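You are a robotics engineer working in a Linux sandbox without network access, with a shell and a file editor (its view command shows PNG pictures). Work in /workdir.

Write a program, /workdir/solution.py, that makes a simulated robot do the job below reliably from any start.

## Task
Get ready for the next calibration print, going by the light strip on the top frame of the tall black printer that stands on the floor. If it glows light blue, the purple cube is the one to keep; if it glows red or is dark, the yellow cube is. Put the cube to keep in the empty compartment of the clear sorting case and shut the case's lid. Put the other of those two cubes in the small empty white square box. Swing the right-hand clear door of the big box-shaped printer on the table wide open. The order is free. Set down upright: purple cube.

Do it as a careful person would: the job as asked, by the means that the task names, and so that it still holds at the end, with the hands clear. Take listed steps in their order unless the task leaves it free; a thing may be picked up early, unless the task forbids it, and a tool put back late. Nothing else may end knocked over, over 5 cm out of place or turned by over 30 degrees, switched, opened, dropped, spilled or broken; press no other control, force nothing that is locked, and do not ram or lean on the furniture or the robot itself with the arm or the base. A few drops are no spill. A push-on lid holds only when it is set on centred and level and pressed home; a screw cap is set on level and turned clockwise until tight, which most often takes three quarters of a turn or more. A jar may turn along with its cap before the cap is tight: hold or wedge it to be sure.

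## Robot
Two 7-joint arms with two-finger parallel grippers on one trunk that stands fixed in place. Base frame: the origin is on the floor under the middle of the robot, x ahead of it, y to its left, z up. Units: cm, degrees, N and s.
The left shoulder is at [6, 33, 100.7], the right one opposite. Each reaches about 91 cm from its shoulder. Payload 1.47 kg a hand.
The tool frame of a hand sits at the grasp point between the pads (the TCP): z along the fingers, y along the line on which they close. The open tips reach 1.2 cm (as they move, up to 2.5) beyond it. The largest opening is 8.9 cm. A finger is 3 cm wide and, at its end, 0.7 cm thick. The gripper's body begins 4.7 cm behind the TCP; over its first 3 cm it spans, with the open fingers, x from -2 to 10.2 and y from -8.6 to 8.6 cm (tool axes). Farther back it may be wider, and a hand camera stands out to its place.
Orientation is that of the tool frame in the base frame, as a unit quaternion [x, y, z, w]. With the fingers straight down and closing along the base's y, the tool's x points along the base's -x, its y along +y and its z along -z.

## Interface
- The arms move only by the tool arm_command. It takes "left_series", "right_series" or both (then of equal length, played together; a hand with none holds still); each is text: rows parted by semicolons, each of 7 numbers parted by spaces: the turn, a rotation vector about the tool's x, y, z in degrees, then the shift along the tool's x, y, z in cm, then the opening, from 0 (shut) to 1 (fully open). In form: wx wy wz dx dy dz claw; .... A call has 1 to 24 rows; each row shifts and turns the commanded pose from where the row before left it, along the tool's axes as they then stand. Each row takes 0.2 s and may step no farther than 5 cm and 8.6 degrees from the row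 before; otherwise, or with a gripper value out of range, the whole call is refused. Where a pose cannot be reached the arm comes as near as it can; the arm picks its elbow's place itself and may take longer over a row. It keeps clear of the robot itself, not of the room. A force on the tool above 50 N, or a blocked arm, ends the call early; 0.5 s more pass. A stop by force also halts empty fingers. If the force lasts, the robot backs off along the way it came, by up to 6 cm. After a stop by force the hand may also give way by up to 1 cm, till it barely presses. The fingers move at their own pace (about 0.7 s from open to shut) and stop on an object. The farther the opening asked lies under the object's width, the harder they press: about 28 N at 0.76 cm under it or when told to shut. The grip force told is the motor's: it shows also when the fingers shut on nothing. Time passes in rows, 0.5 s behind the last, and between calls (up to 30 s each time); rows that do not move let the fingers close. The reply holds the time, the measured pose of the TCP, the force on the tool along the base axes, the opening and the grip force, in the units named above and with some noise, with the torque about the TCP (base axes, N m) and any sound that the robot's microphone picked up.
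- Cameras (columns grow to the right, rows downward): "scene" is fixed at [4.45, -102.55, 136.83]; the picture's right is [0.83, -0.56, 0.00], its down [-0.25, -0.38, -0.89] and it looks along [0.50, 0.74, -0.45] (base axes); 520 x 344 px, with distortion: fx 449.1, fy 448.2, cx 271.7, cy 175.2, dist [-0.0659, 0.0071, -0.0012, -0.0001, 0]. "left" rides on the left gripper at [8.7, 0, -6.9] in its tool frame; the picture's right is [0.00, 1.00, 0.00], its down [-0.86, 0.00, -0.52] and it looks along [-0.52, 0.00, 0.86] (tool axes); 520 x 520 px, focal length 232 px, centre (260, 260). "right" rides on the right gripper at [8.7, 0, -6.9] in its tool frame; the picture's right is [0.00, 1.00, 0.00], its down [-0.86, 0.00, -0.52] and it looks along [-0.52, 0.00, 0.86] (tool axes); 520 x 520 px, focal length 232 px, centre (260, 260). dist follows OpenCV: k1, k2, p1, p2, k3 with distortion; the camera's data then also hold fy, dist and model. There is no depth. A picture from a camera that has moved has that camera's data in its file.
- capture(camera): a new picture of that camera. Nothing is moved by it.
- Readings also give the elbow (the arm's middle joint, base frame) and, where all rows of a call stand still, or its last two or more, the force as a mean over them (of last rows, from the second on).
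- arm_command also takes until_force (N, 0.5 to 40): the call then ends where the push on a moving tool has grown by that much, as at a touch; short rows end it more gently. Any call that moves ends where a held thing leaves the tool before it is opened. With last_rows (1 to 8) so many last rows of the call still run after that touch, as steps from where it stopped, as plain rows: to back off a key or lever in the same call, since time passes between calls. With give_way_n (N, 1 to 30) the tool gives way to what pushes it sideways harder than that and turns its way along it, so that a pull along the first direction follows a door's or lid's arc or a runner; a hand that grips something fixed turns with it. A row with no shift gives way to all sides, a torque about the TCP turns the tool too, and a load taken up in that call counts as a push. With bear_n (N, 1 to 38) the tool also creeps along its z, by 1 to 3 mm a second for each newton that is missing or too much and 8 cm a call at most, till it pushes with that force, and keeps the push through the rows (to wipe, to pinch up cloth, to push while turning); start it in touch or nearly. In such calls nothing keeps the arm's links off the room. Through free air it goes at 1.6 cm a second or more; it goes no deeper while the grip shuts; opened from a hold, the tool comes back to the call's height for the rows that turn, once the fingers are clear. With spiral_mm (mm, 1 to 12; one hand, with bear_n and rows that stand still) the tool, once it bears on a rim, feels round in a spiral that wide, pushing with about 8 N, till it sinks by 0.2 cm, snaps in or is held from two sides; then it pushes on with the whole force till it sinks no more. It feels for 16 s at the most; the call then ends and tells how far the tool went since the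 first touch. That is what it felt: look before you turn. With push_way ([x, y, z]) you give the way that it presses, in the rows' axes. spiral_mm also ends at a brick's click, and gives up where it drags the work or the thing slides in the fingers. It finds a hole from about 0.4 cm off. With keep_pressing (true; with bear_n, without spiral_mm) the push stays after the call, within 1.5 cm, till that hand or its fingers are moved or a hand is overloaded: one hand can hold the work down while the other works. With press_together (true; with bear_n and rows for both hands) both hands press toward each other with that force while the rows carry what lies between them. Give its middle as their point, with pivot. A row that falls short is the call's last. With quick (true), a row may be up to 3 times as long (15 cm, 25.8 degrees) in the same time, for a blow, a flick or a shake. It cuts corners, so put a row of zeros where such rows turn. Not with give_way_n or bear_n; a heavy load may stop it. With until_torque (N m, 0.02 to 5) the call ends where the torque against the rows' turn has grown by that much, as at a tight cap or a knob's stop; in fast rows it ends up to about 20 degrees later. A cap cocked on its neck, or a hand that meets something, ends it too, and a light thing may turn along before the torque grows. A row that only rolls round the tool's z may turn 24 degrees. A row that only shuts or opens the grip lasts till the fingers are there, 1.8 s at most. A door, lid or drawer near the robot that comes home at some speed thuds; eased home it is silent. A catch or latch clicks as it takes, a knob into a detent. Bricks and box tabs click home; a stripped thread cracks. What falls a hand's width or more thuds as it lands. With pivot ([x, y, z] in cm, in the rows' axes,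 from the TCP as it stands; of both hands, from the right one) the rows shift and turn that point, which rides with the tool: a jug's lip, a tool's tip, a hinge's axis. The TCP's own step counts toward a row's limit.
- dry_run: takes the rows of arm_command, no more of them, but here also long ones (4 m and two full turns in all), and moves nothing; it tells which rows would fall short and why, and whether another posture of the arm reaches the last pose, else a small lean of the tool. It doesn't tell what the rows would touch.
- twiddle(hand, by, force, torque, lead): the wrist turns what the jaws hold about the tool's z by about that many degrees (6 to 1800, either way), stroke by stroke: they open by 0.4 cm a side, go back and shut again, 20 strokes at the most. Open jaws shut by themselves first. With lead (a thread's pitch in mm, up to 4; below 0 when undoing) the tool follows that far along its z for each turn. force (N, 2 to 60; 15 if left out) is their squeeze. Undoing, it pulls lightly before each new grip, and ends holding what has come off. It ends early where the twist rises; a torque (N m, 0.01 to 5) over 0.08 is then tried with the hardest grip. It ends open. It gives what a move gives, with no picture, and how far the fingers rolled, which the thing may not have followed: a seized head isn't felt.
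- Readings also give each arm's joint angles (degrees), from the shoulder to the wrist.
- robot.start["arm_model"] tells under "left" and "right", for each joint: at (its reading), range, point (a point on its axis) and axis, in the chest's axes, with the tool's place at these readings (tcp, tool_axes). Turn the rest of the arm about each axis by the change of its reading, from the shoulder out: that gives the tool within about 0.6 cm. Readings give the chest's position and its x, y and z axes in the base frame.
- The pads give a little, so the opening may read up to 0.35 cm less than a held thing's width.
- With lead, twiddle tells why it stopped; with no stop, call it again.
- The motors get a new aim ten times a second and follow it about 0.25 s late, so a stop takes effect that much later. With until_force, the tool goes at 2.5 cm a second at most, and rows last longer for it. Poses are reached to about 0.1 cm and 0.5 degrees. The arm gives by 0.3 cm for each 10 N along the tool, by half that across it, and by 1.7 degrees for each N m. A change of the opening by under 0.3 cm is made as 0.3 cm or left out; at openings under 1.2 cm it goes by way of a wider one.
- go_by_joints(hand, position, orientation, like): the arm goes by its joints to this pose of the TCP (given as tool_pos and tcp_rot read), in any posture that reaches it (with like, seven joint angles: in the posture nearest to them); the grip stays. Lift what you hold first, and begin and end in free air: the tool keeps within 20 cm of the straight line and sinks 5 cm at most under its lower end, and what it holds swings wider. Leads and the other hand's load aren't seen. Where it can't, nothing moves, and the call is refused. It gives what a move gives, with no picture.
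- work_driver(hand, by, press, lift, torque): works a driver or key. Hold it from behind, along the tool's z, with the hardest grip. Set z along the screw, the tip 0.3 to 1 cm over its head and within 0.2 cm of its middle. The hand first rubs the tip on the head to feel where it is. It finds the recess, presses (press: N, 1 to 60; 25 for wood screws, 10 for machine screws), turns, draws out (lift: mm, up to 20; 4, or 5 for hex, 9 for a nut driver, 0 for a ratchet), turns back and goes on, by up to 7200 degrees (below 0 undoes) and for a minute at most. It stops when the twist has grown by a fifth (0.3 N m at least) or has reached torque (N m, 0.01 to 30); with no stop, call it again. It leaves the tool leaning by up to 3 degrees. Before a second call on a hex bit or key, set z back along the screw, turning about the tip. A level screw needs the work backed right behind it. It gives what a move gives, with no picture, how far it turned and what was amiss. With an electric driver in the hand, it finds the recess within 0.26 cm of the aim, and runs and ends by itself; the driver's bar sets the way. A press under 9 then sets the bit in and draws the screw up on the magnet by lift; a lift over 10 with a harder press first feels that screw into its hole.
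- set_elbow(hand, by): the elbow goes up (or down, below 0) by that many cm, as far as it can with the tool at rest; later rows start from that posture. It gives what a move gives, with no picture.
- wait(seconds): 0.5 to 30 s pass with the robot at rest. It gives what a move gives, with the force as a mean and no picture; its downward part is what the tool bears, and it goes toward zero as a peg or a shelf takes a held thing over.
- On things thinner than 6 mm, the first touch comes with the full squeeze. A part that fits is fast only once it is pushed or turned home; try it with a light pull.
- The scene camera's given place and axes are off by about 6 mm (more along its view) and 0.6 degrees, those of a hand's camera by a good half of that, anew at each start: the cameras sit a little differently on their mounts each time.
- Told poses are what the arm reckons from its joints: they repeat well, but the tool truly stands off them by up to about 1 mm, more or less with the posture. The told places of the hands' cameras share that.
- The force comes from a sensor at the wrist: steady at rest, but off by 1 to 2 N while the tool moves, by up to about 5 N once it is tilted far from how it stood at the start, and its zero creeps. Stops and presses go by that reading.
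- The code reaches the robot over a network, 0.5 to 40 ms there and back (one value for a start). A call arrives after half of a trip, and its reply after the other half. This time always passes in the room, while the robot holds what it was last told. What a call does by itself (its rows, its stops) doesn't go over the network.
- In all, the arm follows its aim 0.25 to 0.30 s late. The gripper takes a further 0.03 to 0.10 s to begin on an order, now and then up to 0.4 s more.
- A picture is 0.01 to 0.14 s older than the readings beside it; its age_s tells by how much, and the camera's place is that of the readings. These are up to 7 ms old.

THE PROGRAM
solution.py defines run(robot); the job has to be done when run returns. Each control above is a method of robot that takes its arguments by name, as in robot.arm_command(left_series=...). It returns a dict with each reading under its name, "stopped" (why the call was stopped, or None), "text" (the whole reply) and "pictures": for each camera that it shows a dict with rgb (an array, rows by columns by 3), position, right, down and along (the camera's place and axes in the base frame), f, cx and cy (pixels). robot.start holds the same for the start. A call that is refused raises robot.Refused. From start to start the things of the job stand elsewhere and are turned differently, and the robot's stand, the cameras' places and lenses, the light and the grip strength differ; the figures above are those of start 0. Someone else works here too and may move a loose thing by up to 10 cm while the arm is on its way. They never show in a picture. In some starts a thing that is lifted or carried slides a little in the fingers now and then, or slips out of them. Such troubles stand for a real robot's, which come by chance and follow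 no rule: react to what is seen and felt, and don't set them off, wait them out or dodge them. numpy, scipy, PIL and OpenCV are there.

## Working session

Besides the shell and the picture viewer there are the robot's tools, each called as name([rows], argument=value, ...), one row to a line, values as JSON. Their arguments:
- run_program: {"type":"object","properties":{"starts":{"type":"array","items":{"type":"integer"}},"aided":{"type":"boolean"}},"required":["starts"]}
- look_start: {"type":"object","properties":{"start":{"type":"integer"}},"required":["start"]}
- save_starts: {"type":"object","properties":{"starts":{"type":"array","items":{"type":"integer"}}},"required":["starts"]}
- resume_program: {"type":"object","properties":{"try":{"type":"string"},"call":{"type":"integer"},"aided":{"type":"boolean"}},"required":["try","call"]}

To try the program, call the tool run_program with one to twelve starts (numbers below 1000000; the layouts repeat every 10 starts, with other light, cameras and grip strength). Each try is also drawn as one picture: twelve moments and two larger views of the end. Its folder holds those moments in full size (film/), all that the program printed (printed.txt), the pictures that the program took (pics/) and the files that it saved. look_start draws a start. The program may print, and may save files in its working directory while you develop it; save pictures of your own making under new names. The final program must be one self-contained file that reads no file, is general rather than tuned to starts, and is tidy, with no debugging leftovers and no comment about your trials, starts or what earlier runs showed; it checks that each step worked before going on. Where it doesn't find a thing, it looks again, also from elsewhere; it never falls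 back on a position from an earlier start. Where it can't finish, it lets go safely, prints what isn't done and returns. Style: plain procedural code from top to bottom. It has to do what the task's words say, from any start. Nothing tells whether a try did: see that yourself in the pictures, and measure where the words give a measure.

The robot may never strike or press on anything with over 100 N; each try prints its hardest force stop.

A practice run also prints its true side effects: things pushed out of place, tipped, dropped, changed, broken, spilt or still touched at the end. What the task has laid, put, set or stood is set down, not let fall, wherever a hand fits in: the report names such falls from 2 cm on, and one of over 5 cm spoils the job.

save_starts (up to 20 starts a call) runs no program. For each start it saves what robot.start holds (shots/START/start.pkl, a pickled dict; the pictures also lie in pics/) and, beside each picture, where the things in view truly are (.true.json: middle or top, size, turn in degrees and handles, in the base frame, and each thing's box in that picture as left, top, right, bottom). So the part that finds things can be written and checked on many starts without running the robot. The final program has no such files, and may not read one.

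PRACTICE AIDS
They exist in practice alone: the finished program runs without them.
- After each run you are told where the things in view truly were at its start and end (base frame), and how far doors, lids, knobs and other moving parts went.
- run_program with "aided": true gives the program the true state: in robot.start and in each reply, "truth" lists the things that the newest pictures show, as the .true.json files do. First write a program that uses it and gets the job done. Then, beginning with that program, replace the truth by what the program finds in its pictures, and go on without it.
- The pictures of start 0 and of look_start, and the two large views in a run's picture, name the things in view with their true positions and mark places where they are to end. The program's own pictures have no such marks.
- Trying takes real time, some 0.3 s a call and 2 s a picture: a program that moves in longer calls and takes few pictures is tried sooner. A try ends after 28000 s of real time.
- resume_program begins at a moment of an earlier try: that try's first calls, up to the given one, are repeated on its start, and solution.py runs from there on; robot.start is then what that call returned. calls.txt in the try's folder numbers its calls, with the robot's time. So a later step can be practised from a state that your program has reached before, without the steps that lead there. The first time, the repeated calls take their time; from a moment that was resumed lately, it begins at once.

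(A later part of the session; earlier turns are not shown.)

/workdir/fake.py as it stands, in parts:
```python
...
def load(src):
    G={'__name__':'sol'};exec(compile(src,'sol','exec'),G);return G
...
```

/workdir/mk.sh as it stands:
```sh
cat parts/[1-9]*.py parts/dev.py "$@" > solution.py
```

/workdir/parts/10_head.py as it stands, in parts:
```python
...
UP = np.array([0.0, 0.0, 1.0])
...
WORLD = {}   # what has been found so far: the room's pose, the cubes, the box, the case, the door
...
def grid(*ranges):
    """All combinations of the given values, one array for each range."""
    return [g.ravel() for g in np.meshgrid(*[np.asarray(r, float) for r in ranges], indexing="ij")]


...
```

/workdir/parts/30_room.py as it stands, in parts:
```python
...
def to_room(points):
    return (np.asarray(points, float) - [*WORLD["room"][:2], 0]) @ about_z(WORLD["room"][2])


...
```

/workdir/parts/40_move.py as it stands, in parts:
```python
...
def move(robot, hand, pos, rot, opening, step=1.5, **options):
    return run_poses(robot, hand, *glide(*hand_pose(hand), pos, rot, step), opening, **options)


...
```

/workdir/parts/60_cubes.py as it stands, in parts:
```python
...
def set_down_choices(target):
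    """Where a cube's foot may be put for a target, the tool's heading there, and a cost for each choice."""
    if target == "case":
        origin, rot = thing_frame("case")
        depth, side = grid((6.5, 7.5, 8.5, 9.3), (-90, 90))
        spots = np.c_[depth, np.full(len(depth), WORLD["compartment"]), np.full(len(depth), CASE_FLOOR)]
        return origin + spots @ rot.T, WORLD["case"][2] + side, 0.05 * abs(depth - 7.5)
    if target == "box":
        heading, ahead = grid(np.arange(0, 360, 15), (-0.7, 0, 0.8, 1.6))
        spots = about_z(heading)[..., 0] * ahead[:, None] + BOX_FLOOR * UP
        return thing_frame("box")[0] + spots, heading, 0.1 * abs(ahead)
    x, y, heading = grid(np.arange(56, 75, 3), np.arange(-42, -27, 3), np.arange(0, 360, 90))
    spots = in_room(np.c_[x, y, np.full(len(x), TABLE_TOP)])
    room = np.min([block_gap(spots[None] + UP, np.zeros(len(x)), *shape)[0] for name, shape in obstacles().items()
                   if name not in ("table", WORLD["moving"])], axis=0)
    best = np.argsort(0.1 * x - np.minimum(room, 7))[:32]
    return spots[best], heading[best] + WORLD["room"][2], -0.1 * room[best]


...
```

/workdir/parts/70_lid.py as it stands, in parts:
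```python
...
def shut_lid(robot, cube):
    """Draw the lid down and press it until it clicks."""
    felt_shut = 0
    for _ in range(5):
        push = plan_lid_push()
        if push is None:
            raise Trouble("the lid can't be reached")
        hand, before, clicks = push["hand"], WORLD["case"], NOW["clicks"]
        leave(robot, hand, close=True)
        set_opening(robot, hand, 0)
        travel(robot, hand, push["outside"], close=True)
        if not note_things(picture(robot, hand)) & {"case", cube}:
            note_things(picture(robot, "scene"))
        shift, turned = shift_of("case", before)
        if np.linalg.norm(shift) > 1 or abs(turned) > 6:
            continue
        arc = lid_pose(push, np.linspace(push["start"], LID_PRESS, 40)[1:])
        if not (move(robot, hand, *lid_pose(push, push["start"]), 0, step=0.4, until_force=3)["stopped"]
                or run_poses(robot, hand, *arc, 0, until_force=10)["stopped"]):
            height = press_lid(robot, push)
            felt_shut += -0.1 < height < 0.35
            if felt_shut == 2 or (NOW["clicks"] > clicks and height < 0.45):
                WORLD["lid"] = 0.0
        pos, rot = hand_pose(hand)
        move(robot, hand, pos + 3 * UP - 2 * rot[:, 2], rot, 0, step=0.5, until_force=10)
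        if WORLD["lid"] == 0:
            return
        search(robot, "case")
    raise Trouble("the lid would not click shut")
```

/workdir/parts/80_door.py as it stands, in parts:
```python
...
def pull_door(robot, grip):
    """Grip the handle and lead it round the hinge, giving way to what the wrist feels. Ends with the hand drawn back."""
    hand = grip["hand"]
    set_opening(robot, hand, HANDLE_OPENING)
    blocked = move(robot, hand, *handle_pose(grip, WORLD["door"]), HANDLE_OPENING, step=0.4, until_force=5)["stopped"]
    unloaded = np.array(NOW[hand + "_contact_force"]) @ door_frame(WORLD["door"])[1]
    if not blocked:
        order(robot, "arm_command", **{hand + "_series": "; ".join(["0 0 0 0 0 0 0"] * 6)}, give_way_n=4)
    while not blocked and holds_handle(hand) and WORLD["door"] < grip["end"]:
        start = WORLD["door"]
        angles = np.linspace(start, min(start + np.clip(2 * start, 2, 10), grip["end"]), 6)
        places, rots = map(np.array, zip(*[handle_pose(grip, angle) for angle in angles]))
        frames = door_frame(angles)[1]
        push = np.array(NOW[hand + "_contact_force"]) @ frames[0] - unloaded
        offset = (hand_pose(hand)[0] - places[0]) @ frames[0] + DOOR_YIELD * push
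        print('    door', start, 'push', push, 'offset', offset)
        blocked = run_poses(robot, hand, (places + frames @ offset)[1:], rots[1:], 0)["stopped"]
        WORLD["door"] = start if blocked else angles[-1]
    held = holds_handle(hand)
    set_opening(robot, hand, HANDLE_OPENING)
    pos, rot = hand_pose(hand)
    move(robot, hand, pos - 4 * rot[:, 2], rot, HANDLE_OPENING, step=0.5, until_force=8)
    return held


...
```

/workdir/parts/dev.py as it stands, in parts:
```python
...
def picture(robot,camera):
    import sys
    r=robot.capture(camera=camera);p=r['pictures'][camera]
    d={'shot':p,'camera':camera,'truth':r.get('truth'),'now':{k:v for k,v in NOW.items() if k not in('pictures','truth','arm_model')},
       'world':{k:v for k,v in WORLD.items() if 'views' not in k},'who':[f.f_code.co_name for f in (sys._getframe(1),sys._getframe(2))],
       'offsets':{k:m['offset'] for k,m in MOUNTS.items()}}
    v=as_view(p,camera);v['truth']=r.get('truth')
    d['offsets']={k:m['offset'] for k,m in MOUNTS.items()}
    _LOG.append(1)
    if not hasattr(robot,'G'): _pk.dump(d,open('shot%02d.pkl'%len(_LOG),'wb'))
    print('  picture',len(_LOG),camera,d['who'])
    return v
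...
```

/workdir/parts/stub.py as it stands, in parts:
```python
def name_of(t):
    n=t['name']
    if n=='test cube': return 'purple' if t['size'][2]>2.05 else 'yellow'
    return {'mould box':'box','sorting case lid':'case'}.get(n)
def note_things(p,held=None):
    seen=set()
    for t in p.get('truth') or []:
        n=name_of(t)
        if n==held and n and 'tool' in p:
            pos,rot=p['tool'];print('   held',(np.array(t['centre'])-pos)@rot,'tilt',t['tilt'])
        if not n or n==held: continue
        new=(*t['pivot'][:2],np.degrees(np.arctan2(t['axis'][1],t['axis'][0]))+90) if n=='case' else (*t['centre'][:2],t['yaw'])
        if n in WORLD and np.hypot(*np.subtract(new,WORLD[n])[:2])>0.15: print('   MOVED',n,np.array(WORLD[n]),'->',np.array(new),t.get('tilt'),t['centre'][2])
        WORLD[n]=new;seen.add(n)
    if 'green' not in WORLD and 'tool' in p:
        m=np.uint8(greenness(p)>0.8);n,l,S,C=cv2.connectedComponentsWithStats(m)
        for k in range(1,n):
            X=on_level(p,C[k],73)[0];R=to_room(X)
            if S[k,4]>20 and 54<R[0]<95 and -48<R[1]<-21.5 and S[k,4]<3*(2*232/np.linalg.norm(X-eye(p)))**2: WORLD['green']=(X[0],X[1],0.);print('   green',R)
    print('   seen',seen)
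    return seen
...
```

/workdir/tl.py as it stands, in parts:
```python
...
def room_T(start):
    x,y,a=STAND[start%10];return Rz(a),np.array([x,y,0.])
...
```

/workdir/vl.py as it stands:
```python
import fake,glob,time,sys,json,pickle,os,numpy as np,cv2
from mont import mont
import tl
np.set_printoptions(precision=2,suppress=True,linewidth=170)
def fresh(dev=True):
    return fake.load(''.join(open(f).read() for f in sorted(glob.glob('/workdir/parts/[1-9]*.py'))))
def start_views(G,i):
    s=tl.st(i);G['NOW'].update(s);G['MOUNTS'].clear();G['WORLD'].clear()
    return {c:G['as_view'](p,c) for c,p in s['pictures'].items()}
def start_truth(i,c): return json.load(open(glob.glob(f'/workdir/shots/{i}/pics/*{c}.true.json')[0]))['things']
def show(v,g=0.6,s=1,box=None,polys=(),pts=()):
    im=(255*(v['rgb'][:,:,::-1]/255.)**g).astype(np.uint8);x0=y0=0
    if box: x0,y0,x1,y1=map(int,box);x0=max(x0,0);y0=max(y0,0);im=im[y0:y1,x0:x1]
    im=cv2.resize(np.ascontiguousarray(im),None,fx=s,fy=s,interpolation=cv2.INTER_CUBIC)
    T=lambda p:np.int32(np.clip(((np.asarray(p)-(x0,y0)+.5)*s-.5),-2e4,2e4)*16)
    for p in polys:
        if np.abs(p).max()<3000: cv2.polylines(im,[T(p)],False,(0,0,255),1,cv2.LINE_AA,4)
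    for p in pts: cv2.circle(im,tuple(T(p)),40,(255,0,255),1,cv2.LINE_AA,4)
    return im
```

```bash
cd /workdir && grep -v ' go_ ' runs/011_start1/printed.txt | cut -c1-260 | head -90
```

```text
>> locate_room [] 7.143404457489848 2.1s
>> attempt [] None 2.2s
  picture 1 right ['look', 'read_strip']
>> attempt [] None 0.5s
   seen {'purple'}
   seen {'case'}
   seen {'yellow'}
   seen {'box'}
  picture 2 right ['look', 'survey']
   MOVED yellow [ 67.7 -25.4   6. ] -> [ 77. -28. -90.] 0 73.0
   green [ 71.77 -28.14  73.  ]
   seen {'purple', 'case', 'yellow', 'box'}
>> attempt [] None 0.6s
The light strip is light blue, so the purple cube is the one to keep.
>> plan_transfer ['box'] {'score': (0.79), 'hand': 'right', 'target': 'box', 'start': ([ 77., -28.,  72.]), 'heading': (90.0), 'tilt': (30.0), 'flipped': (1.0), 'back': (0.0), 'skew': (0.0), 'cost': (1.97), 'end': ([ 87.8, -25.6,  72.3]), 'spin': (-60.0), 'lag
  t=34.4 arm r [ 62.23 -35.07  98.35] 95 -58 -77 126 -93 60 92 F [0.2, 0.1, -0.1] o 8.88 g 0.1 rows 18 {'until_force': 12}  
  t=49.5 arm r [ 77.02 -28.85  79.72] -2 69 -8 40 38 77 -107 F [1.0, -0.6, -1.2] o 8.88 g 0.0 rows 15 {'until_force': 12}  
  t=50.9 arm r [ 77.   -28.81  79.7 ] -2 68 -8 42 38 76 -107 F [1.0, -0.5, -0.8] o 3.4 g 0.2 rows 1   
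  picture 3 right ['take_cube', 'g']
   MOVED yellow [ 77. -28. -90.] -> [ 67.7 -25.4   6. ] 0 73.0
   MOVED yellow [ 67.7 -25.4   6. ] -> [ 77. -28. -90.] 0 73.0
   seen {'purple', 'case', 'yellow', 'box'}
  t=51.7 arm r [ 77.01 -28.8   79.8 ] -2 69 -8 40 38 78 -106 F [1.0, -0.3, -1.0] o 3.4 g 0.1 rows 1   
  t=54.1 arm r [ 76.99 -28.84  77.11] -2 71 -7 41 38 75 -108 F [1.1, -0.2, -1.0] o 3.4 g 0.0 rows 9 {'until_force': 4}  
  t=57.7 arm r [ 77.02 -28.87  75.38] -2 72 -7 40 38 73 -109 F [1.1, -0.7, -1.1] o 3.4 g 0.1 rows 15 {'until_force': 2.5}  
  t=58.9 arm r [ 77.03 -28.86  75.39] -2 73 -7 40 38 74 -108 F [1.0, -0.3, -0.1] o 2.0 g 27.8 rows 1   
  t=61.0 arm r [ 77.   -28.88  79.72] -2 68 -7 41 37 77 -106 F [0.8, -0.3, -1.3] o 2.0 g 28.0 rows 8   
>> take_cube [] True 0.2s
>> replan_carry ['box'] {'score': (2.75), 'hand': 'right', 'target': 'box', 'start': ([ 77.  , -28.06,  76.4 ]), 'heading': (-269.82), 'cost': (0.0), 'tilt': (30.0), 'flipped': (1.0), 'back': (0.0), 'end': ([ 87.8, -25.6,  72.3]), 'spin': (-60.18), 'lag': (1.0
  t=64.9 arm r [ 87.04 -26.14  79.77] 10 71 -20 43 45 44 -49 F [0.2, -0.5, -1.0] o 2.0 g 28.1 rows 15   
  picture 4 right ['carry_cube', 'put_cube']
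   held [-17.56 -10.31  -2.4 ] tilt 0
   held [-0.38 -0.    2.4 ] tilt 1
   seen {'purple', 'case', 'box'}
  t=65.8 arm r [ 87.11 -25.97  79.84] 10 72 -20 42 45 45 -48 F [0.5, -0.3, -0.5] o 2.0 g 28.3 rows 1   
  t=68.2 arm r [ 87.09 -25.98  77.46] 10 74 -20 41 45 42 -48 F [0.9, -0.1, -0.2] o 2.0 g 28.0 rows 9 {'until_force': 4}  
  t=72.3 arm r [ 87.08 -25.93  75.79] 9 77 -19 39 45 42 -48 F [0.4, 0.1, 0.3] o 2.0 g 27.6 rows 20 {'until_force': 2.5} row 18 (right hand): the force on the tool changed by as much as was asked 
  t=73.3 arm r [ 87.07 -25.93  75.78] 9 77 -19 39 45 42 -48 F [0.8, -0.1, -0.4] o 2.81 g 0.0 rows 1   
  t=75.3 arm r [ 87.04 -25.96  79.82] 10 71 -20 43 44 44 -48 F [0.6, -0.2, -0.5] o 2.81 g 0.0 rows 7   
  t=76.3 arm r [ 87.04 -25.97  79.82] 10 71 -20 43 44 44 -48 F [0.7, -0.2, -0.4] o 4.4 g 0.0 rows 1   
  picture 5 right ['put_cube', 'attempt']
   MOVED yellow [ 87.75 -25.73 -90.  ] -> [ 67.7 -25.4   6. ] 0 73.0
   MOVED yellow [ 67.7 -25.4   6. ] -> [  87.8  -25.5 -150. ] 0 73.4
   seen {'purple', 'case', 'yellow', 'box'}
>> attempt ['yellow', 'box'] None 1.9s
>> plan_transfer ['case'] {'score': (3.51), 'hand': 'right', 'target': 'case', 'start': ([ 75.75, -32.26,  72.  ]), 'heading': (56.0), 'tilt': (0.0), 'flipped': (1.0), 'back': (0.8), 'skew': (0.0), 'cost': (0.32), 'end': ([ 71.4 , -50.38,  72.3 ]), 'spin': (9.
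  t=82.1 arm r [ 85.72 -32.    85.69] 7 61 -19 52 43 47 -53 F [0.5, 0.1, -0.3] o 4.4 g 0.1 rows 18 {'until_force': 12}  
  t=87.2 arm r [ 75.64 -32.27  79.41] 12 61 -23 54 22 68 -64 F [0.1, 0.2, 0.3] o 4.4 g 0.1 rows 16 {'until_force': 12}  
  t=88.1 arm r [ 75.63 -32.27  79.49] 12 61 -23 54 22 68 -64 F [0.1, 0.1, 0.2] o 3.4 g 0.0 rows 1   
  picture 6 right ['take_cube', 'g']
   MOVED yellow [  87.8  -25.5 -150. ] -> [ 67.7 -25.4   6. ] 0 73.0
   MOVED yellow [ 67.7 -25.4   6. ] -> [  87.8  -25.5 -150. ] 0 73.4
   seen {'purple', 'case', 'yellow', 'box'}
  t=89.0 arm r [ 75.7  -32.28  79.4 ] 12 60 -23 55 22 67 -64 F [-0.2, -0.1, 0.1] o 3.4 g 0.1 rows 1   
  t=91.5 arm r [ 75.71 -32.27  76.68] 12 63 -22 56 22 64 -64 F [0.3, 0.3, 0.6] o 3.4 g 0.1 rows 10 {'until_force': 4}  
  t=95.1 arm r [ 75.75 -32.32  74.84] 12 65 -22 55 22 63 -64 F [0.1, -0.1, 0.1] o 3.4 g 0.1 rows 15 {'until_force': 2.5}  
  t=96.1 arm r [ 75.75 -32.31  74.84] 12 65 -22 55 22 63 -64 F [0.0, -0.1, 0.4] o 2.0 g 28.0 rows 1   
  t=98.3 arm r [ 75.75 -32.25  79.43] 12 61 -22 54 21 67 -63 F [0.0, 0.1, 0.1] o 2.0 g 28.0 rows 8   
>> take_cube [] True 0.2s
>> replan_carry ['case'] {'score': (3.82), 'hand': 'right', 'target': 'case', 'start': ([ 75.75, -32.25,  76.53]), 'heading': (55.95), 'cost': (0.0), 'tilt': (0.0), 'flipped': (1.0), 'back': (0.8), 'end': ([ 71.4 , -50.38,  72.3 ]), 'spin': (9.8), 'lag': (1.7)
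  t=103.9 arm r [ 71.98 -47.72  79.42] 1 55 -23 66 21 62 -86 F [0.1, 0.2, -0.1] o 2.0 g 28.3 rows 24   
  t=105.3 arm r [ 71.39 -50.39  79.34] -1 55 -22 66 20 62 -90 F [-0.1, 0.1, 0.3] o 2.0 g 28.4 rows 4   
  picture 7 right ['carry_cube', 'put_cube']
   held [ 0.85 -0.03  1.74] tilt 0
   MOVED yellow [  87.8  -25.5 -150. ] -> [ 67.7 -25.4   6. ] 0 73.0
   seen {'case', 'yellow', 'box'}
  t=106.2 arm r [ 71.38 -50.41  79.39] 0 54 -23 67 21 61 -90 F [0.2, 0.2, 0.2] o 2.0 g 27.3 rows 1   
  t=108.3 arm r [ 71.44 -50.34  76.94] -1 56 -22 67 21 59 -90 F [0.2, 0.1, 0.3] o 2.0 g 27.5 rows 8 {'until_force': 4}  
  t=112.5 arm r [ 71.44 -50.38  75.13] -1 59 -21 66 21 58 -90 F [-0.2, 0.2, 0.9] o 2.0 g 27.8 rows 19 {'until_force': 2.5} row 18 (right hand): the force on the tool changed by as much as was asked 
  t=113.5 arm r [ 71.43 -50.38  75.12] -1 59 -21 66 21 58 -90 F [0.2, 0.2, 0.3] o 2.81 g 0.1 rows 1   
  t=115.7 arm r [ 71.42 -50.41  79.38] -1 55 -21 65 19 62 -90 F [0.2, 0.2, 0.0] o 2.81 g 0.0 rows 8   
  t=116.7 arm r [ 71.42 -50.42  79.38] -1 55 -21 65 19 62 -90 F [0.0, 0.1, 0.1] o 4.4 g 0.0 rows 1   
  picture 8 right ['put_cube', 'attempt']
   MOVED purple [ 71.39 -50.39 -34.  ] -> [ 71.8 -49.6 -24. ] 0 73.4
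   seen {'purple', 'case', 'yellow', 'box'}
>> attempt ['purple', 'case'] None 2.0s
>> plan_transfer ['box'] {'score': (2.41), 'hand': 'right', 'target': 'box', 'start': ([ 67.7, -25.4,  72. ]), 'heading': (96.0), 'tilt': (30.0), 'flipped': (0.0), 'back': (0.0), 'skew': (0.0), 'cost': (0.48), 'end': ([ 87.8, -25.6,  72.3]), 'spin': (-66.0), '
  t=122.5 arm r [ 66.8  -48.47  86.56] 3 38 -24 82 16 62 -89 F [0.1, -0.1, 0.3] o 4.4 g 0.0 rows 18 {'until_force': 12}  
  t=129.6 arm r [ 67.76 -26.22  79.83] 6 45 -13 82 43 66 57 F [0.9, -0.4, -0.8] o 3.4 g 0.1 rows 1   
  picture 9 right ['take_cube', 'g']
   MOVED yellow [ 67.7 -25.4   6. ] -> [  87.8  -25.5 -150. ] 0 73.4
   seen {'purple', 'case', 'yellow', 'box'}
>> take_cube [] False 0.1s
  t=130.6 arm r [ 67.76 -26.23  79.83] 6 45 -13 82 43 66 57 F [0.9, -0.4, -0.8] o 4.4 g 0.1 rows 1   
  picture 10 right ['put_cube', 'attempt']
   MOVED yellow [  87.8  -25.5 -150. ] -> [ 67.7 -25.4   6. ] 0 73.0
   MOVED yellow [ 67.7 -25.4   6. ] -> [  87.8  -25.5 -150. ] 0 73.4
   seen {'purple', 'case', 'yellow', 'box'}
>> attempt ['yellow', 'box'] None 1.7s
>> attempt ['purple', 'case'] None 0.0s
```

View /workdir/runs/011_start1/film.png

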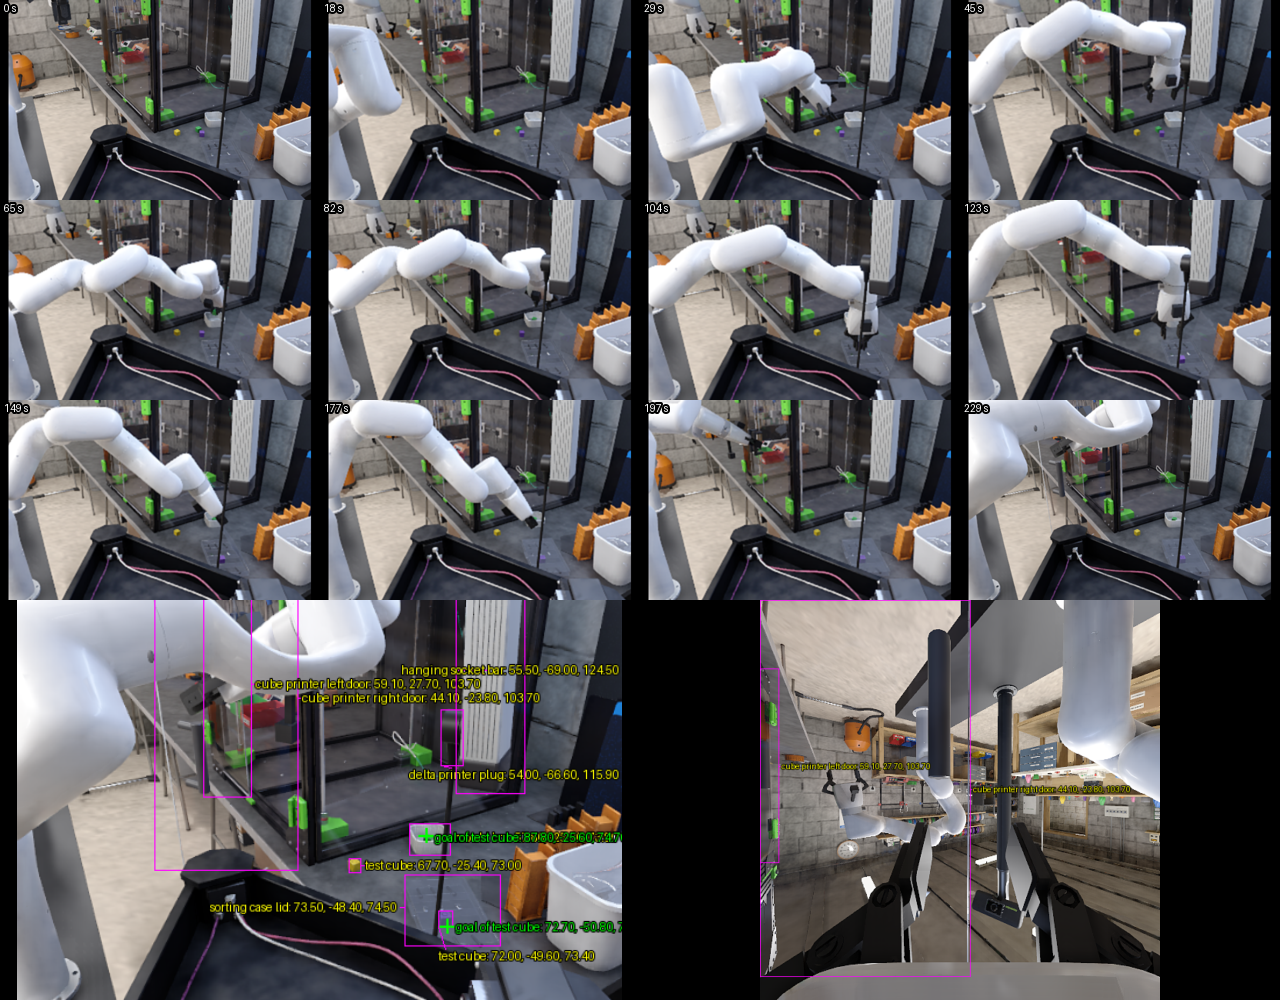

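```bash
cd /workdir && for s in 1 2 3; do grep -v ' go_ ' runs/011_start$s/printed.txt | sed -n '/plan_lid_push/,/plan_pull/p' | cut -c1-250 | grep -v 'MOVED\|seen'; grep -A8 'plan_pull' runs/011_start$s/printed.txt | head -1; done; grep -h ' go_ ' runs/011_start*/printed.txt | awk '{for(i=1;i<=NF;i++) if($i=="err") print $(i+1), $(i+3)}' | sort -k2 -n | head -12 | tr '\n' ';'; python - <<'EOF'
import pickle
d=pickle.load(open('/workdir/runs/011_start1/shot08.pkl','rb'))
for t in d['truth']: print(t)
EOF
```

```text
>> plan_lid_push [] {'score': (1.63), 'gap': (2.63), 'hand': 'right', 'start': (125.0), 'side': (-5.25), 'swivel': (0.0), 'tilt': (35.0), 'flipped': (1.0)} 0.9s
  t=132.7 arm r [ 67.76 -26.23  79.83] 6 45 -13 82 43 66 57 F [0.7, -0.3, -0.7] o 0.0 g 22.5 rows 1   
  t=139.5 arm r [ 84.64 -47.67  90.52] 7 53 -26 66 18 29 8 F [-0.1, 0.8, 0.8] o 0.0 g 22.2 rows 18 {'until_force': 12}  
  picture 11 right ['shut_lid', 'attempt']
  t=142.8 arm r [ 87.09 -48.93  86.41] 3 64 -25 53 18 32 9 F [-0.1, 0.8, 0.6] o 0.0 g 23.0 rows 13 {'until_force': 3}  
  t=148.8 arm r [ 75.28 -43.57  86.45] 19 38 -29 101 17 12 8 F [-0.3, 0.4, 0.4] o 0.0 g 22.3 rows 24 {'until_force': 10}  
  t=152.9 arm r [ 71.25 -41.61  79.18] 18 40 -24 111 19 0 9 F [0.0, 0.6, 0.6] o 0.0 g 22.2 rows 15 {'until_force': 10}  
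  t=157.6 arm r [ 71.11 -41.68  77.88] 18 42 -23 111 19 -3 9 F [0.1, 0.9, 1.4] o 0.0 g 22.6 rows 24 {'until_force': 3} row 21 (right hand): the force on the tool changed by as much as was asked 
  t=160.3 arm r [ 71.16 -41.62  77.73] 18 42 -23 111 19 -2 9 F [-3.0, 0.8, 11.0] o 0.0 g 21.8 rows 11 {'until_force': 20}  
  t=163.7 arm r [ 71.2  -41.65  77.51] 17 42 -22 111 19 -3 9 F [-8.4, 1.7, 22.9] o 0.0 g 22.2 rows 14 {'until_force': 30}  
  t=167.5 arm r [ 71.34 -41.65  77.43] 17 43 -22 110 19 -4 9 F [-11.5, 2.0, 37.8] o 0.0 g 22.4 rows 16 {'until_force': 38}  ['heard: click']
>> press_lid [] 0.1627128369653974 0.0s
  t=168.9 arm r [ 71.25 -41.61  77.53] 18 43 -23 111 19 -4 9 F [-1.5, 1.1, 3.3] o 0.0 g 21.7 rows 10 {'until_force': 10} row 4 (right hand): the force on the tool changed by as much as was asked; 
>> attempt ['purple'] None 1.1s
>> plan_pull [] {'score': (15.76), 'gap': (2.57), 'hand': 'right', 'end': (116.0), 'swivel': (10.0), 'tilt': (60.0), 'flipped': (0.0), 'rise': (0.0)} 3.6s
>> plan_pull [] {'score': (15.76), 'gap': (2.57), 'hand': 'right', 'end': (116.0), 'swivel': (10.0), 'tilt': (60.0), 'flipped': (0.0), 'rise': (0.0)} 3.6s
>> plan_lid_push [] {'score': (2.1), 'gap': (3.46), 'hand': 'left', 'start': (125.0), 'side': (-7.0), 'swivel': (0.0), 'tilt': (25.0), 'flipped': (1.0)} 1.1s
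  t=114.7 arm l [59.27 55.24 80.7 ] 34 52 -59 103 25 46 -108 F [0.3, 0.4, -0.5] o 4.4 g 0.0 rows 18 {'until_force': 12}  
  t=115.8 arm l [59.27 55.24 80.7 ] 34 52 -59 103 25 46 -108 F [0.3, 0.4, -0.5] o 0.0 g 19.4 rows 1   
  t=125.6 arm l [79.96 56.54 90.96] 1 54 -33 61 33 47 -11 F [0.3, -0.1, -0.4] o 0.0 g 18.6 rows 18 {'until_force': 12}  
  picture 11 left ['shut_lid', 'attempt']
  t=128.8 arm l [81.82 57.31 86.44] -1 62 -32 52 33 46 -8 F [0.1, 0.0, -0.5] o 0.0 g 18.9 rows 13 {'until_force': 3}  
  t=134.8 arm l [69.7  52.49 86.27] 15 36 -35 101 36 26 -19 F [0.1, 0.1, -0.6] o 0.0 g 18.9 rows 24 {'until_force': 10}  
  t=138.8 arm l [65.66 50.95 79.18] 11 36 -26 112 43 13 -26 F [-0.1, -0.4, -0.6] o 0.0 g 18.4 rows 15 {'until_force': 10}  
  t=143.5 arm l [65.52 50.96 77.86] 9 37 -24 112 45 11 -28 F [0.3, 0.0, 0.5] o 0.0 g 17.6 rows 24 {'until_force': 3} row 21 (left hand): the force on the tool changed by as much as was asked; 
  t=146.2 arm l [65.5  50.98 77.67] 9 37 -23 112 45 11 -28 F [-2.1, -0.6, 8.7] o 0.0 g 16.9 rows 11 {'until_force': 20}  
  t=149.4 arm l [65.53 50.98 77.47] 8 37 -22 112 46 10 -29 F [-6.6, -3.1, 21.9] o 0.0 g 16.6 rows 13 {'until_force': 30}  
  t=153.1 arm l [65.64 51.06 77.39] 8 38 -21 111 46 9 -29 F [-10.2, -4.1, 38.5] o 0.0 g 17.2 rows 16 {'until_force': 38}  ['heard: click']
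>> press_lid [] 0.13561852914915562 0.0s
  t=154.7 arm l [65.64 51.02 77.52] 9 37 -22 112 45 10 -28 F [-1.0, -0.8, 1.9] o 0.0 g 17.4 rows 10 {'until_force': 10} row 5 (left hand): the force on the tool changed by as much as was asked;  
>> attempt ['purple'] None 1.6s
>> plan_pull [] {'score': (9.4), 'gap': (2.25), 'hand': 'left', 'end': (75.4), 'swivel': (-10.0), 'tilt': (60.0), 'flipped': (0.0), 'rise': (0.0)} 1.7s
>> plan_pull [] {'score': (9.4), 'gap': (2.25), 'hand': 'left', 'end': (75.4), 'swivel': (-10.0), 'tilt': (60.0), 'flipped': (0.0), 'rise': (0.0)} 1.7s
>> plan_lid_push [] {'score': (2.68), 'gap': (3.45), 'hand': 'right', 'start': (116.0), 'side': (-5.25), 'swivel': (0.0), 'tilt': (10.0), 'flipped': (1.0)} 1.2s
  t=127.3 arm r [ 68.9  -35.96  83.38] -39 48 49 85 -35 59 134 F [-0.3, 0.1, 0.4] o 4.4 g 0.1 rows 12 {'until_force': 12}  
  t=128.4 arm r [ 68.89 -35.97  83.38] -39 48 48 85 -35 59 134 F [0.0, -0.1, 0.4] o 0.0 g 20.3 rows 1   
  t=139.0 arm r [ 71.06 -53.39  92.04] -39 41 34 74 -27 60 21 F [-0.1, 0.3, 0.6] o 0.0 g 20.3 rows 17 {'until_force': 12}  
  picture 11 right ['shut_lid', 'attempt']
  t=142.1 arm r [ 71.88 -53.81  87.21] -38 45 31 75 -28 56 21 F [0.1, 0.1, 0.1] o 0.0 g 20.3 rows 13 {'until_force': 3}  
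  t=147.7 arm r [ 60.93 -48.75  85.72] -50 25 37 111 -25 41 26 F [-0.1, 0.2, 0.4] o 0.0 g 20.4 rows 24 {'until_force': 10}  
  t=151.4 arm r [ 57.41 -47.28  79.07] -49 26 33 121 -32 29 32 F [0.1, 0.4, 0.5] o 0.0 g 20.3 rows 15 {'until_force': 10}  
  t=156.7 arm r [ 57.28 -47.22  77.67] -47 28 32 122 -34 27 34 F [0.2, 0.7, 2.2] o 0.0 g 19.1 rows 24 {'until_force': 3} row 24 (right hand): the force on the tool changed by as much as was asked 
  t=159.5 arm r [ 57.28 -47.21  77.38] -47 28 31 122 -35 26 34 F [-2.5, 1.0, 11.2] o 0.0 g 18.9 rows 11 {'until_force': 20}  
  t=162.4 arm r [ 57.34 -47.24  77.29] -47 29 31 121 -34 27 33 F [-5.5, 0.1, 23.7] o 0.0 g 18.9 rows 12 {'until_force': 30}  ['heard: click']
>> press_lid [] 0.21674873861969957 0.0s
  t=165.0 arm r [ 56.79 -46.98  80.97] -51 23 36 123 -28 30 29 F [-0.1, 0.2, 0.3] o 0.0 g 19.7 rows 10 {'until_force': 10}  
>> attempt ['purple'] None 1.6s
>> plan_pull [] {'score': (9.38), 'gap': (2.27), 'hand': 'right', 'end': (75.4), 'swivel': (0.0), 'tilt': (50.0), 'flipped': (0.0), 'rise': (0.0)} 3.1s
>> plan_pull [] {'score': (9.38), 'gap': (2.27), 'hand': 'right', 'end': (75.4), 'swivel': (0.0), 'tilt': (50.0), 'flipped': (0.0), 'rise': (0.0)} 3.1s
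0.7 3.0;2.9 3.0;0.5 3.1;2.3 3.3;3.3 3.3;0.7 3.4;0.7 3.4;0.7 3.4;1.5 3.4;2.6 3.4;3.8 3.4;0.4 3.5;Traceback (most recent call last):
  File "<stdin>", line 2, in <module>
FileNotFoundError: [Errno 2] No such file or directory: '/workdir/runs/011_start1/shot08.pkl'
```

```bash
cd /workdir && python - <<'EOF'
p='parts/dev.py';s=open(p).read()
s=s.replace("if not hasattr(robot,'G'):","if type(robot).__name__!='Fake':")
open(p,'w').write(s)
p='parts/stub.py';s=open(p).read()
s=s.replace('''def name_of(t):
    n=t['name']
    if n=='test cube': return 'purple' if t['size'][2]>2.05 else 'yellow'
''','''def name_of(t):
    n=t['name']
    if n=='test cube':
        if t['size'][2]>2.05: return 'purple'
        r=to_room(t['centre'])
        return 'green' if np.hypot(r[0]-72,r[1]+28)<0.8 else 'yellow'
''')
s=s[:s.index("    if 'green' not in WORLD")]+s[s.index("    print('   seen',seen)"):]
open(p,'w').write(s)
p='parts/60_cubes.py';s=open(p).read()
s=s.replace("grid((6.5, 7.5, 8.5, 9.3), (-90, 90))","grid((7.5, 8.5, 9.5), (-90, 90))").replace("0.05 * abs(depth - 7.5)","0.5 * (9.5 - depth)")
open(p,'w').write(s)
p='parts/70_lid.py';s=open(p).read()
s=s.replace("move(robot, hand, pos + 3 * UP - 2 * rot[:, 2], rot, 0, step=0.5, until_force=10)","move(robot, hand, pos + 2 * UP - 2 * rot[:, 2], rot, 0, step=0.5)")
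open(p,'w').write(s)
p='parts/80_door.py';s=open(p).read()
s=s.replace("        print('    door', start, 'push', push, 'offset', offset)\n","")
open(p,'w').write(s)
EOF
sh mk.sh parts/stub.py; python - <<'EOF'
import sys;sys.path.insert(0,'/workdir')
from vl import *
G=fresh()
for i in range(10):
    V=start_views(G,i);R,T=tl.room_T(i);out=[]
    for c,v in V.items():
        if c!='scene': continue
        m=np.uint8(G['greenness'](v)>0.8);n,l,S,C=cv2.connectedComponentsWithStats(m)
        for k in range(1,n):
            X=(G['on_level'](v,C[k],73)[0]-T)@R
            if S[k,4]>20 and 54<X[0]<95 and -48<X[1]<-21.5: out.append(X[:2].round(1))
    print(i,out)
EOF
```

```text
0 [array([ 71.8, -26.6])]
1 [array([ 72.1, -28.5])]
2 [array([ 72.8, -26. ])]
3 [array([ 71.7, -28.4])]
4 [array([ 72.1, -32. ])]
5 [array([ 71., -31.])]
6 []
7 [array([ 69.4, -29.9])]
8 []
9 [array([ 71.9, -27.6])]
```

run_program(starts=[4,5], aided=true)

```text
start 4: the program ran to its end; ended at 212 s after 111 calls; force stops 0; side effects: none; picture: runs/012_start4/film.png
truly, at the start (base frame, cm): test cube middle [63.3, -27.1, 73.1], turned -122.0 degrees; sorting case compartment top [67.5, -45.8, 72.3], turned -114.0 degrees; sorting case lid middle [75.4, -46.6, 81.0], turned to 100.0 degrees (shut 0.0, open 170.0); test cube middle [68.2, -19.7, 73.0], turned -150.0 degrees; mould box middle [85.9, -23.0, 73.8], turned 87.0 degrees; cube printer right door middle [54.1, 4.0, 103.7], turned to 0.0 degrees (shut 0.0, open 120.0); delta printer plug middle [49.0, -61.6, 115.9], turned -150.0 degrees; hanging socket bar middle [50.5, -64.0, 124.5], turned -150.0 degrees; cube printer left door middle [54.1, 32.7, 103.7], turned to 0.0 degrees (shut 0.0,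 open 120.0)
truly, at the end (base frame, cm): test cube middle [64.5, -44.2, 73.3], turned -115.0 degrees; sorting case compartment top [67.4, -45.8, 72.3], turned -114.0 degrees; sorting case lid middle [68.2, -43.4, 74.5], turned to 0.9 degrees (shut 0.0, open 170.0); test cube middle [85.6, -23.0, 73.4], turned 105.0 degrees; mould box middle [85.9, -23.0, 73.8], turned 87.0 degrees; cube printer right door middle [38.9, -18.3, 103.7], turned to 115.7 degrees (shut 0.0, open 120.0); cube printer left door middle [54.1, 32.7, 103.7], turned to 0.0 degrees (shut 0.0, open 120.0); hanging socket bar middle [50.5, -64.0, 124.5], turned -150.0 degrees
truly, parts that move: sorting case lid turns from 0 (shut) to 170 (open) degrees: 100 at the start, 0.7 to 100 on the way, 0.9 at the end; cube printer right door turns from 0 (shut) to 120 (open) degrees: 0 at the start, 0 to 115.7 on the way, 115.7 at the end; cube printer left door turns from 0 (shut) to 120 (open) degrees: 0 at the start, 0 to 0 on the way, 0 at the end; cube printer bed slides from -40 (shut) to 340 (open) mm: 0.1 at the start, 0.1 to 0.1 on the way, 0.1 at the end
5  
  t=173.0 go_ r [ 39.9   16.09 103.21] 86 21 -12 97 116 -41 -89 F [0.1, -0.4, 0.1] o 8.88 g 0.1 err 4.6 gap 5.8  
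  t=173.8 go_ r [ 46.57  13.39 106.82] 81 20 -15 95 113 -39 -85 F [0.3, -0.1, -0.1] o 8.88 g 0.1 err 5.2 gap 3.8  
  picture 10 right ['open_door', 'attempt']
  t=175.9 arm r [ 46.43  13.52 106.75] 81 20 -15 95 113 -39 -85 F [0.0, -0.3, -0.3] o 4.96 g 0.0 rows 1   
  t=178.7 arm r [ 49.75  14.64 104.85] 77 26 -15 90 113 -36 -86 F [0.0, -0.2, 0.1] o 4.96 g 0.1 rows 11 {'until_force': 5}  
  t=180.9 arm r [ 49.73  14.68 104.83] 77 26 -14 89 113 -36 -87 F [0.3, 0.4, 0.8] o 1.68 g 28.0 rows 6 {'give_way_n': 4}  
  t=182.5 arm r [ 48.68  14.53 104.82] 78 24 -14 93 112 -35 -85 F [-2.8, -1.2, -0.1] o 1.68 g 27.9 rows 5   
  t=184.8 arm r [ 46.99  14.15 104.82] 82 19 -17 102 104 -31 -78 F [1.5, -1.2, -2.0] o 1.68 g 27.8 rows 5   
  t=186.4 arm r [ 42.6   12.65 104.82] 86 6 -17 121 86 -27 -65 F [2.2, -1.7, -6.0] o 1.68 g 27.7 rows 5   
  t=188.0 arm r [ 38.36  10.29 104.8 ] 87 -6 -17 138 64 -24 -52 F [2.2, -2.0, -3.7] o 1.68 g 27.7 rows 5   
  t=189.6 arm r [ 34.79   7.41 104.81] 89 -20 -21 150 52 -19 -49 F [2.2, -1.7, -0.3] o 1.68 g 28.3 rows 5   
  t=191.2 arm r [ 31.7    3.81 104.79] 86 -35 -22 159 46 -11 -56 F [4.4, -1.6, -0.1] o 1.68 g 27.8 rows 5   
  t=192.8 arm r [ 29.33  -0.2  104.8 ] 75 -48 -20 165 45 5 -65 F [5.4, -0.9, 0.0] o 1.68 g 28.5 rows 5   
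  t=194.3 arm r [ 27.63  -4.61 104.82] 65 -60 -26 167 36 26 -71 F [5.4, -0.4, -0.3] o 1.68 g 27.7 rows 5   
  t=195.9 arm r [ 26.76  -9.15 104.8 ] 58 -64 -35 164 27 46 -78 F [3.4, 1.1, -0.2] o 1.68 g 28.2 rows 5   
  t=197.5 arm r [ 26.7  -13.83 104.8 ] 57 -63 -46 157 20 63 -86 F [3.7, 1.4, 2.4] o 1.68 g 28.2 rows 5   
  t=199.1 arm r [ 27.42 -18.44 104.8 ] 61 -60 -55 148 14 77 -93 F [4.3, 1.9, 3.2] o 1.68 g 27.7 rows 5   
  t=200.7 arm r [ 28.93 -22.87 104.8 ] 69 -57 -64 136 9 90 -99 F [4.3, 3.0, 3.4] o 1.68 g 28.5 rows 5   
  t=202.2 arm r [ 31.14 -26.85 104.79] 80 -55 -73 124 4 101 -105 F [2.6, 2.3, 3.4] o 1.68 g 28.3 rows 5   
  t=204.9 arm r [ 31.16 -26.87 104.68] 80 -55 -73 124 4 101 -105 F [0.2, 0.2, -0.2] o 5.04 g 0.1 rows 1   
  t=207.2 arm r [ 33.64 -29.23 106.64] 84 -54 -76 115 4 107 -105 F [0.2, -0.2, -0.3] o 5.04 g 0.1 rows 9 {'until_force': 8}  
>> pull_door [] True 0.1s
  picture 11 right ['open_door', 'attempt']
  t=211.5 arm r [ 34.25 -29.14 115.41] 88 -51 -71 103 11 115 -98 F [-0.1, 0.4, -0.4] o 5.04 g 0.0 rows 18 {'until_force': 12}  
>> attempt [] None 4.4s
The job is done.

start 5: the program ran to its end; ended at 249 s after 131 calls; force stops 0; side effects: none; picture: runs/012_start5/film.png
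truly, at the start (base frame, cm): test cube middle [79.2, -22.2, 73.1], turned -26.0 degrees; sorting case compartment top [72.5, -50.8, 72.3], turned -114.0 degrees; sorting case lid middle [80.4, -51.6, 81.0], turned to 100.0 degrees (shut 0.0, open 170.0); test cube middle [84.6, -23.8, 73.0], turned 124.0 degrees; mould box middle [91.9, -34.5, 73.8], turned -98.0 degrees; cube printer right door middle [59.1, -1.0, 103.7], turned to 0.0 degrees (shut 0.0, open 120.0); cube printer left door middle [59.1, 27.7, 103.7], turned to 0.0 degrees (shut 0.0, open 120.0); delta printer plug middle [54.0, -66.6, 115.9], turned -150.0 degrees; hanging socket bar middle [55.5, -69.0, 124.5], turned -150.0 degrees
truly, at the end (base frame, cm): test cube middle [69.6, -49.5, 73.4], turned -25.0 degrees; sorting case lid middle [73.3, -48.4, 74.5], turned to 0.9 degrees (shut 0.0, open 170.0); test cube middle [92.6, -34.6, 73.4], turned 90.0 degrees; mould box middle [91.9, -34.5, 73.8], turned -98.0 degrees; cube printer right door middle [44.1, -23.8, 103.7], turned to 117.7 degrees (shut 0.0, open 120.0); cube printer left door middle [59.1, 27.7, 103.7], turned to 0.0 degrees (shut 0.0, open 120.0); delta printer plug middle [54.0, -66.6, 115.9], turned -150.0 degrees; hanging socket bar middle [55.5, -69.0, 124.5], turned -150.0 degrees
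truly, parts that move: sorting case lid turns from 0 (shut) to 170 (open) degrees: 100 at the start, 0.6 to 100 on the way, 0.9 at the end; cube printer right door turns from 0 (shut) to 120 (open) degrees: 0 at the start, 0 to 117.7 on the way, 117.7 at the end; cube printer left door turns from 0 (shut) to 120 (open) degrees: 0 at the start, 0 to 0 on the way, 0 at the end; cube printer bed slides from -40 (shut) to 340 (open) mm: 0.1 at the start, 0.1 to 0.1 on the way, 0.1 at the end
4] o 8.89 g 0.0 err 1.0 gap 3.2  ['hardest press of base, trunk or arm so far: 56 N', 'stops so far: 2']
  t=228.0 go_ r [ 33.04 -13.28 107.24] 58 -51 -60 157 55 62 -119 F [-0.1, 0.9, -0.5] o 8.89 g 0.0 err 0.5 gap 4.0  ['hardest press of base, trunk or arm so far: 56 N', 'stops so far: 2']
  picture 14 right ['open_door', 'attempt']
  t=229.3 arm r [ 33.06 -13.28 107.27] 58 -51 -60 157 55 62 -119 F [-0.2, 0.7, -0.3] o 5.0 g 0.0 rows 1   ['hardest press of base, trunk or arm so far: 56 N', 'stops so far: 2']
  t=231.9 arm r [ 32.76  -9.39 107.31] 64 -49 -57 158 63 56 -122 F [-0.3, 0.8, -0.3] o 5.0 g 0.1 rows 10 {'until_force': 5}  ['hardest press of base, trunk or arm so far: 56 N', 'stops so far: 2']
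  t=234.1 arm r [ 32.54  -9.24 107.3 ] 64 -50 -57 158 63 56 -122 F [-4.8, 1.6, 0.6] o 1.68 g 28.0 rows 6 {'give_way_n': 4}  ['hardest press of base, trunk or arm so far: 56 N', 'stops so far: 2']
  t=235.6 arm r [ 31.58 -13.89 107.29] 64 -48 -67 151 49 72 -118 F [-3.9, 1.5, -0.3] o 1.68 g 27.4 rows 5   ['hardest press of base, trunk or arm so far: 56 N', 'stops so far: 2']
  t=237.2 arm r [ 31.46 -18.6  107.28] 71 -46 -77 141 38 87 -116 F [-3.2, 0.7, -0.4] o 1.68 g 28.1 rows 5   ['hardest press of base, trunk or arm so far: 56 N', 'stops so far: 2']
  t=238.8 arm r [ 32.19 -23.32 107.28] 82 -48 -88 129 30 100 -114 F [-4.4, -0.5, -0.4] o 1.68 g 27.9 rows 5   ['hardest press of base, trunk or arm so far: 56 N', 'stops so far: 2']
  t=240.5 arm r [ 33.73 -27.81 107.27] 93 -53 -96 115 23 112 -111 F [-4.5, -1.6, -0.4] o 1.68 g 27.9 rows 5   ['hardest press of base, trunk or arm so far: 56 N', 'stops so far: 2']
  t=242.1 arm r [ 36.04 -32.03 107.27] 105 -60 -100 99 17 125 -107 F [-4.3, -3.0, 0.2] o 1.68 g 27.6 rows 5   ['hardest press of base, trunk or arm so far: 56 N', 'stops so far: 2']
  t=243.7 arm r [ 36.05 -32.05 107.26] 105 -60 -100 99 17 125 -107 F [0.1, 0.6, -0.3] o 5.04 g 0.0 rows 1   ['hardest press of base, trunk or arm so far: 56 N', 'stops so far: 2']
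  t=246.1 arm r [ 39.41 -34.14 107.34] 111 -64 -102 88 17 130 -104 F [0.4, 0.4, -0.3] o 5.04 g 0.1 rows 9 {'until_force': 8}  ['hardest press of base, trunk or arm so far: 56 N', 'stops so far: 2']
>> pull_door [] True 0.0s
  picture 15 right ['open_door', 'attempt']
  t=249.3 arm r [ 39.26 -33.34 113.6 ] 111 -60 -99 86 24 131 -98 F [0.1, 0.3, -0.2] o 5.04 g 0.1 rows 13 {'until_force': 12}  ['hardest press of base, trunk or arm so far: 56 N', 'stops so far: 2']
>> attempt [] None 7.8s
The job is done.
```

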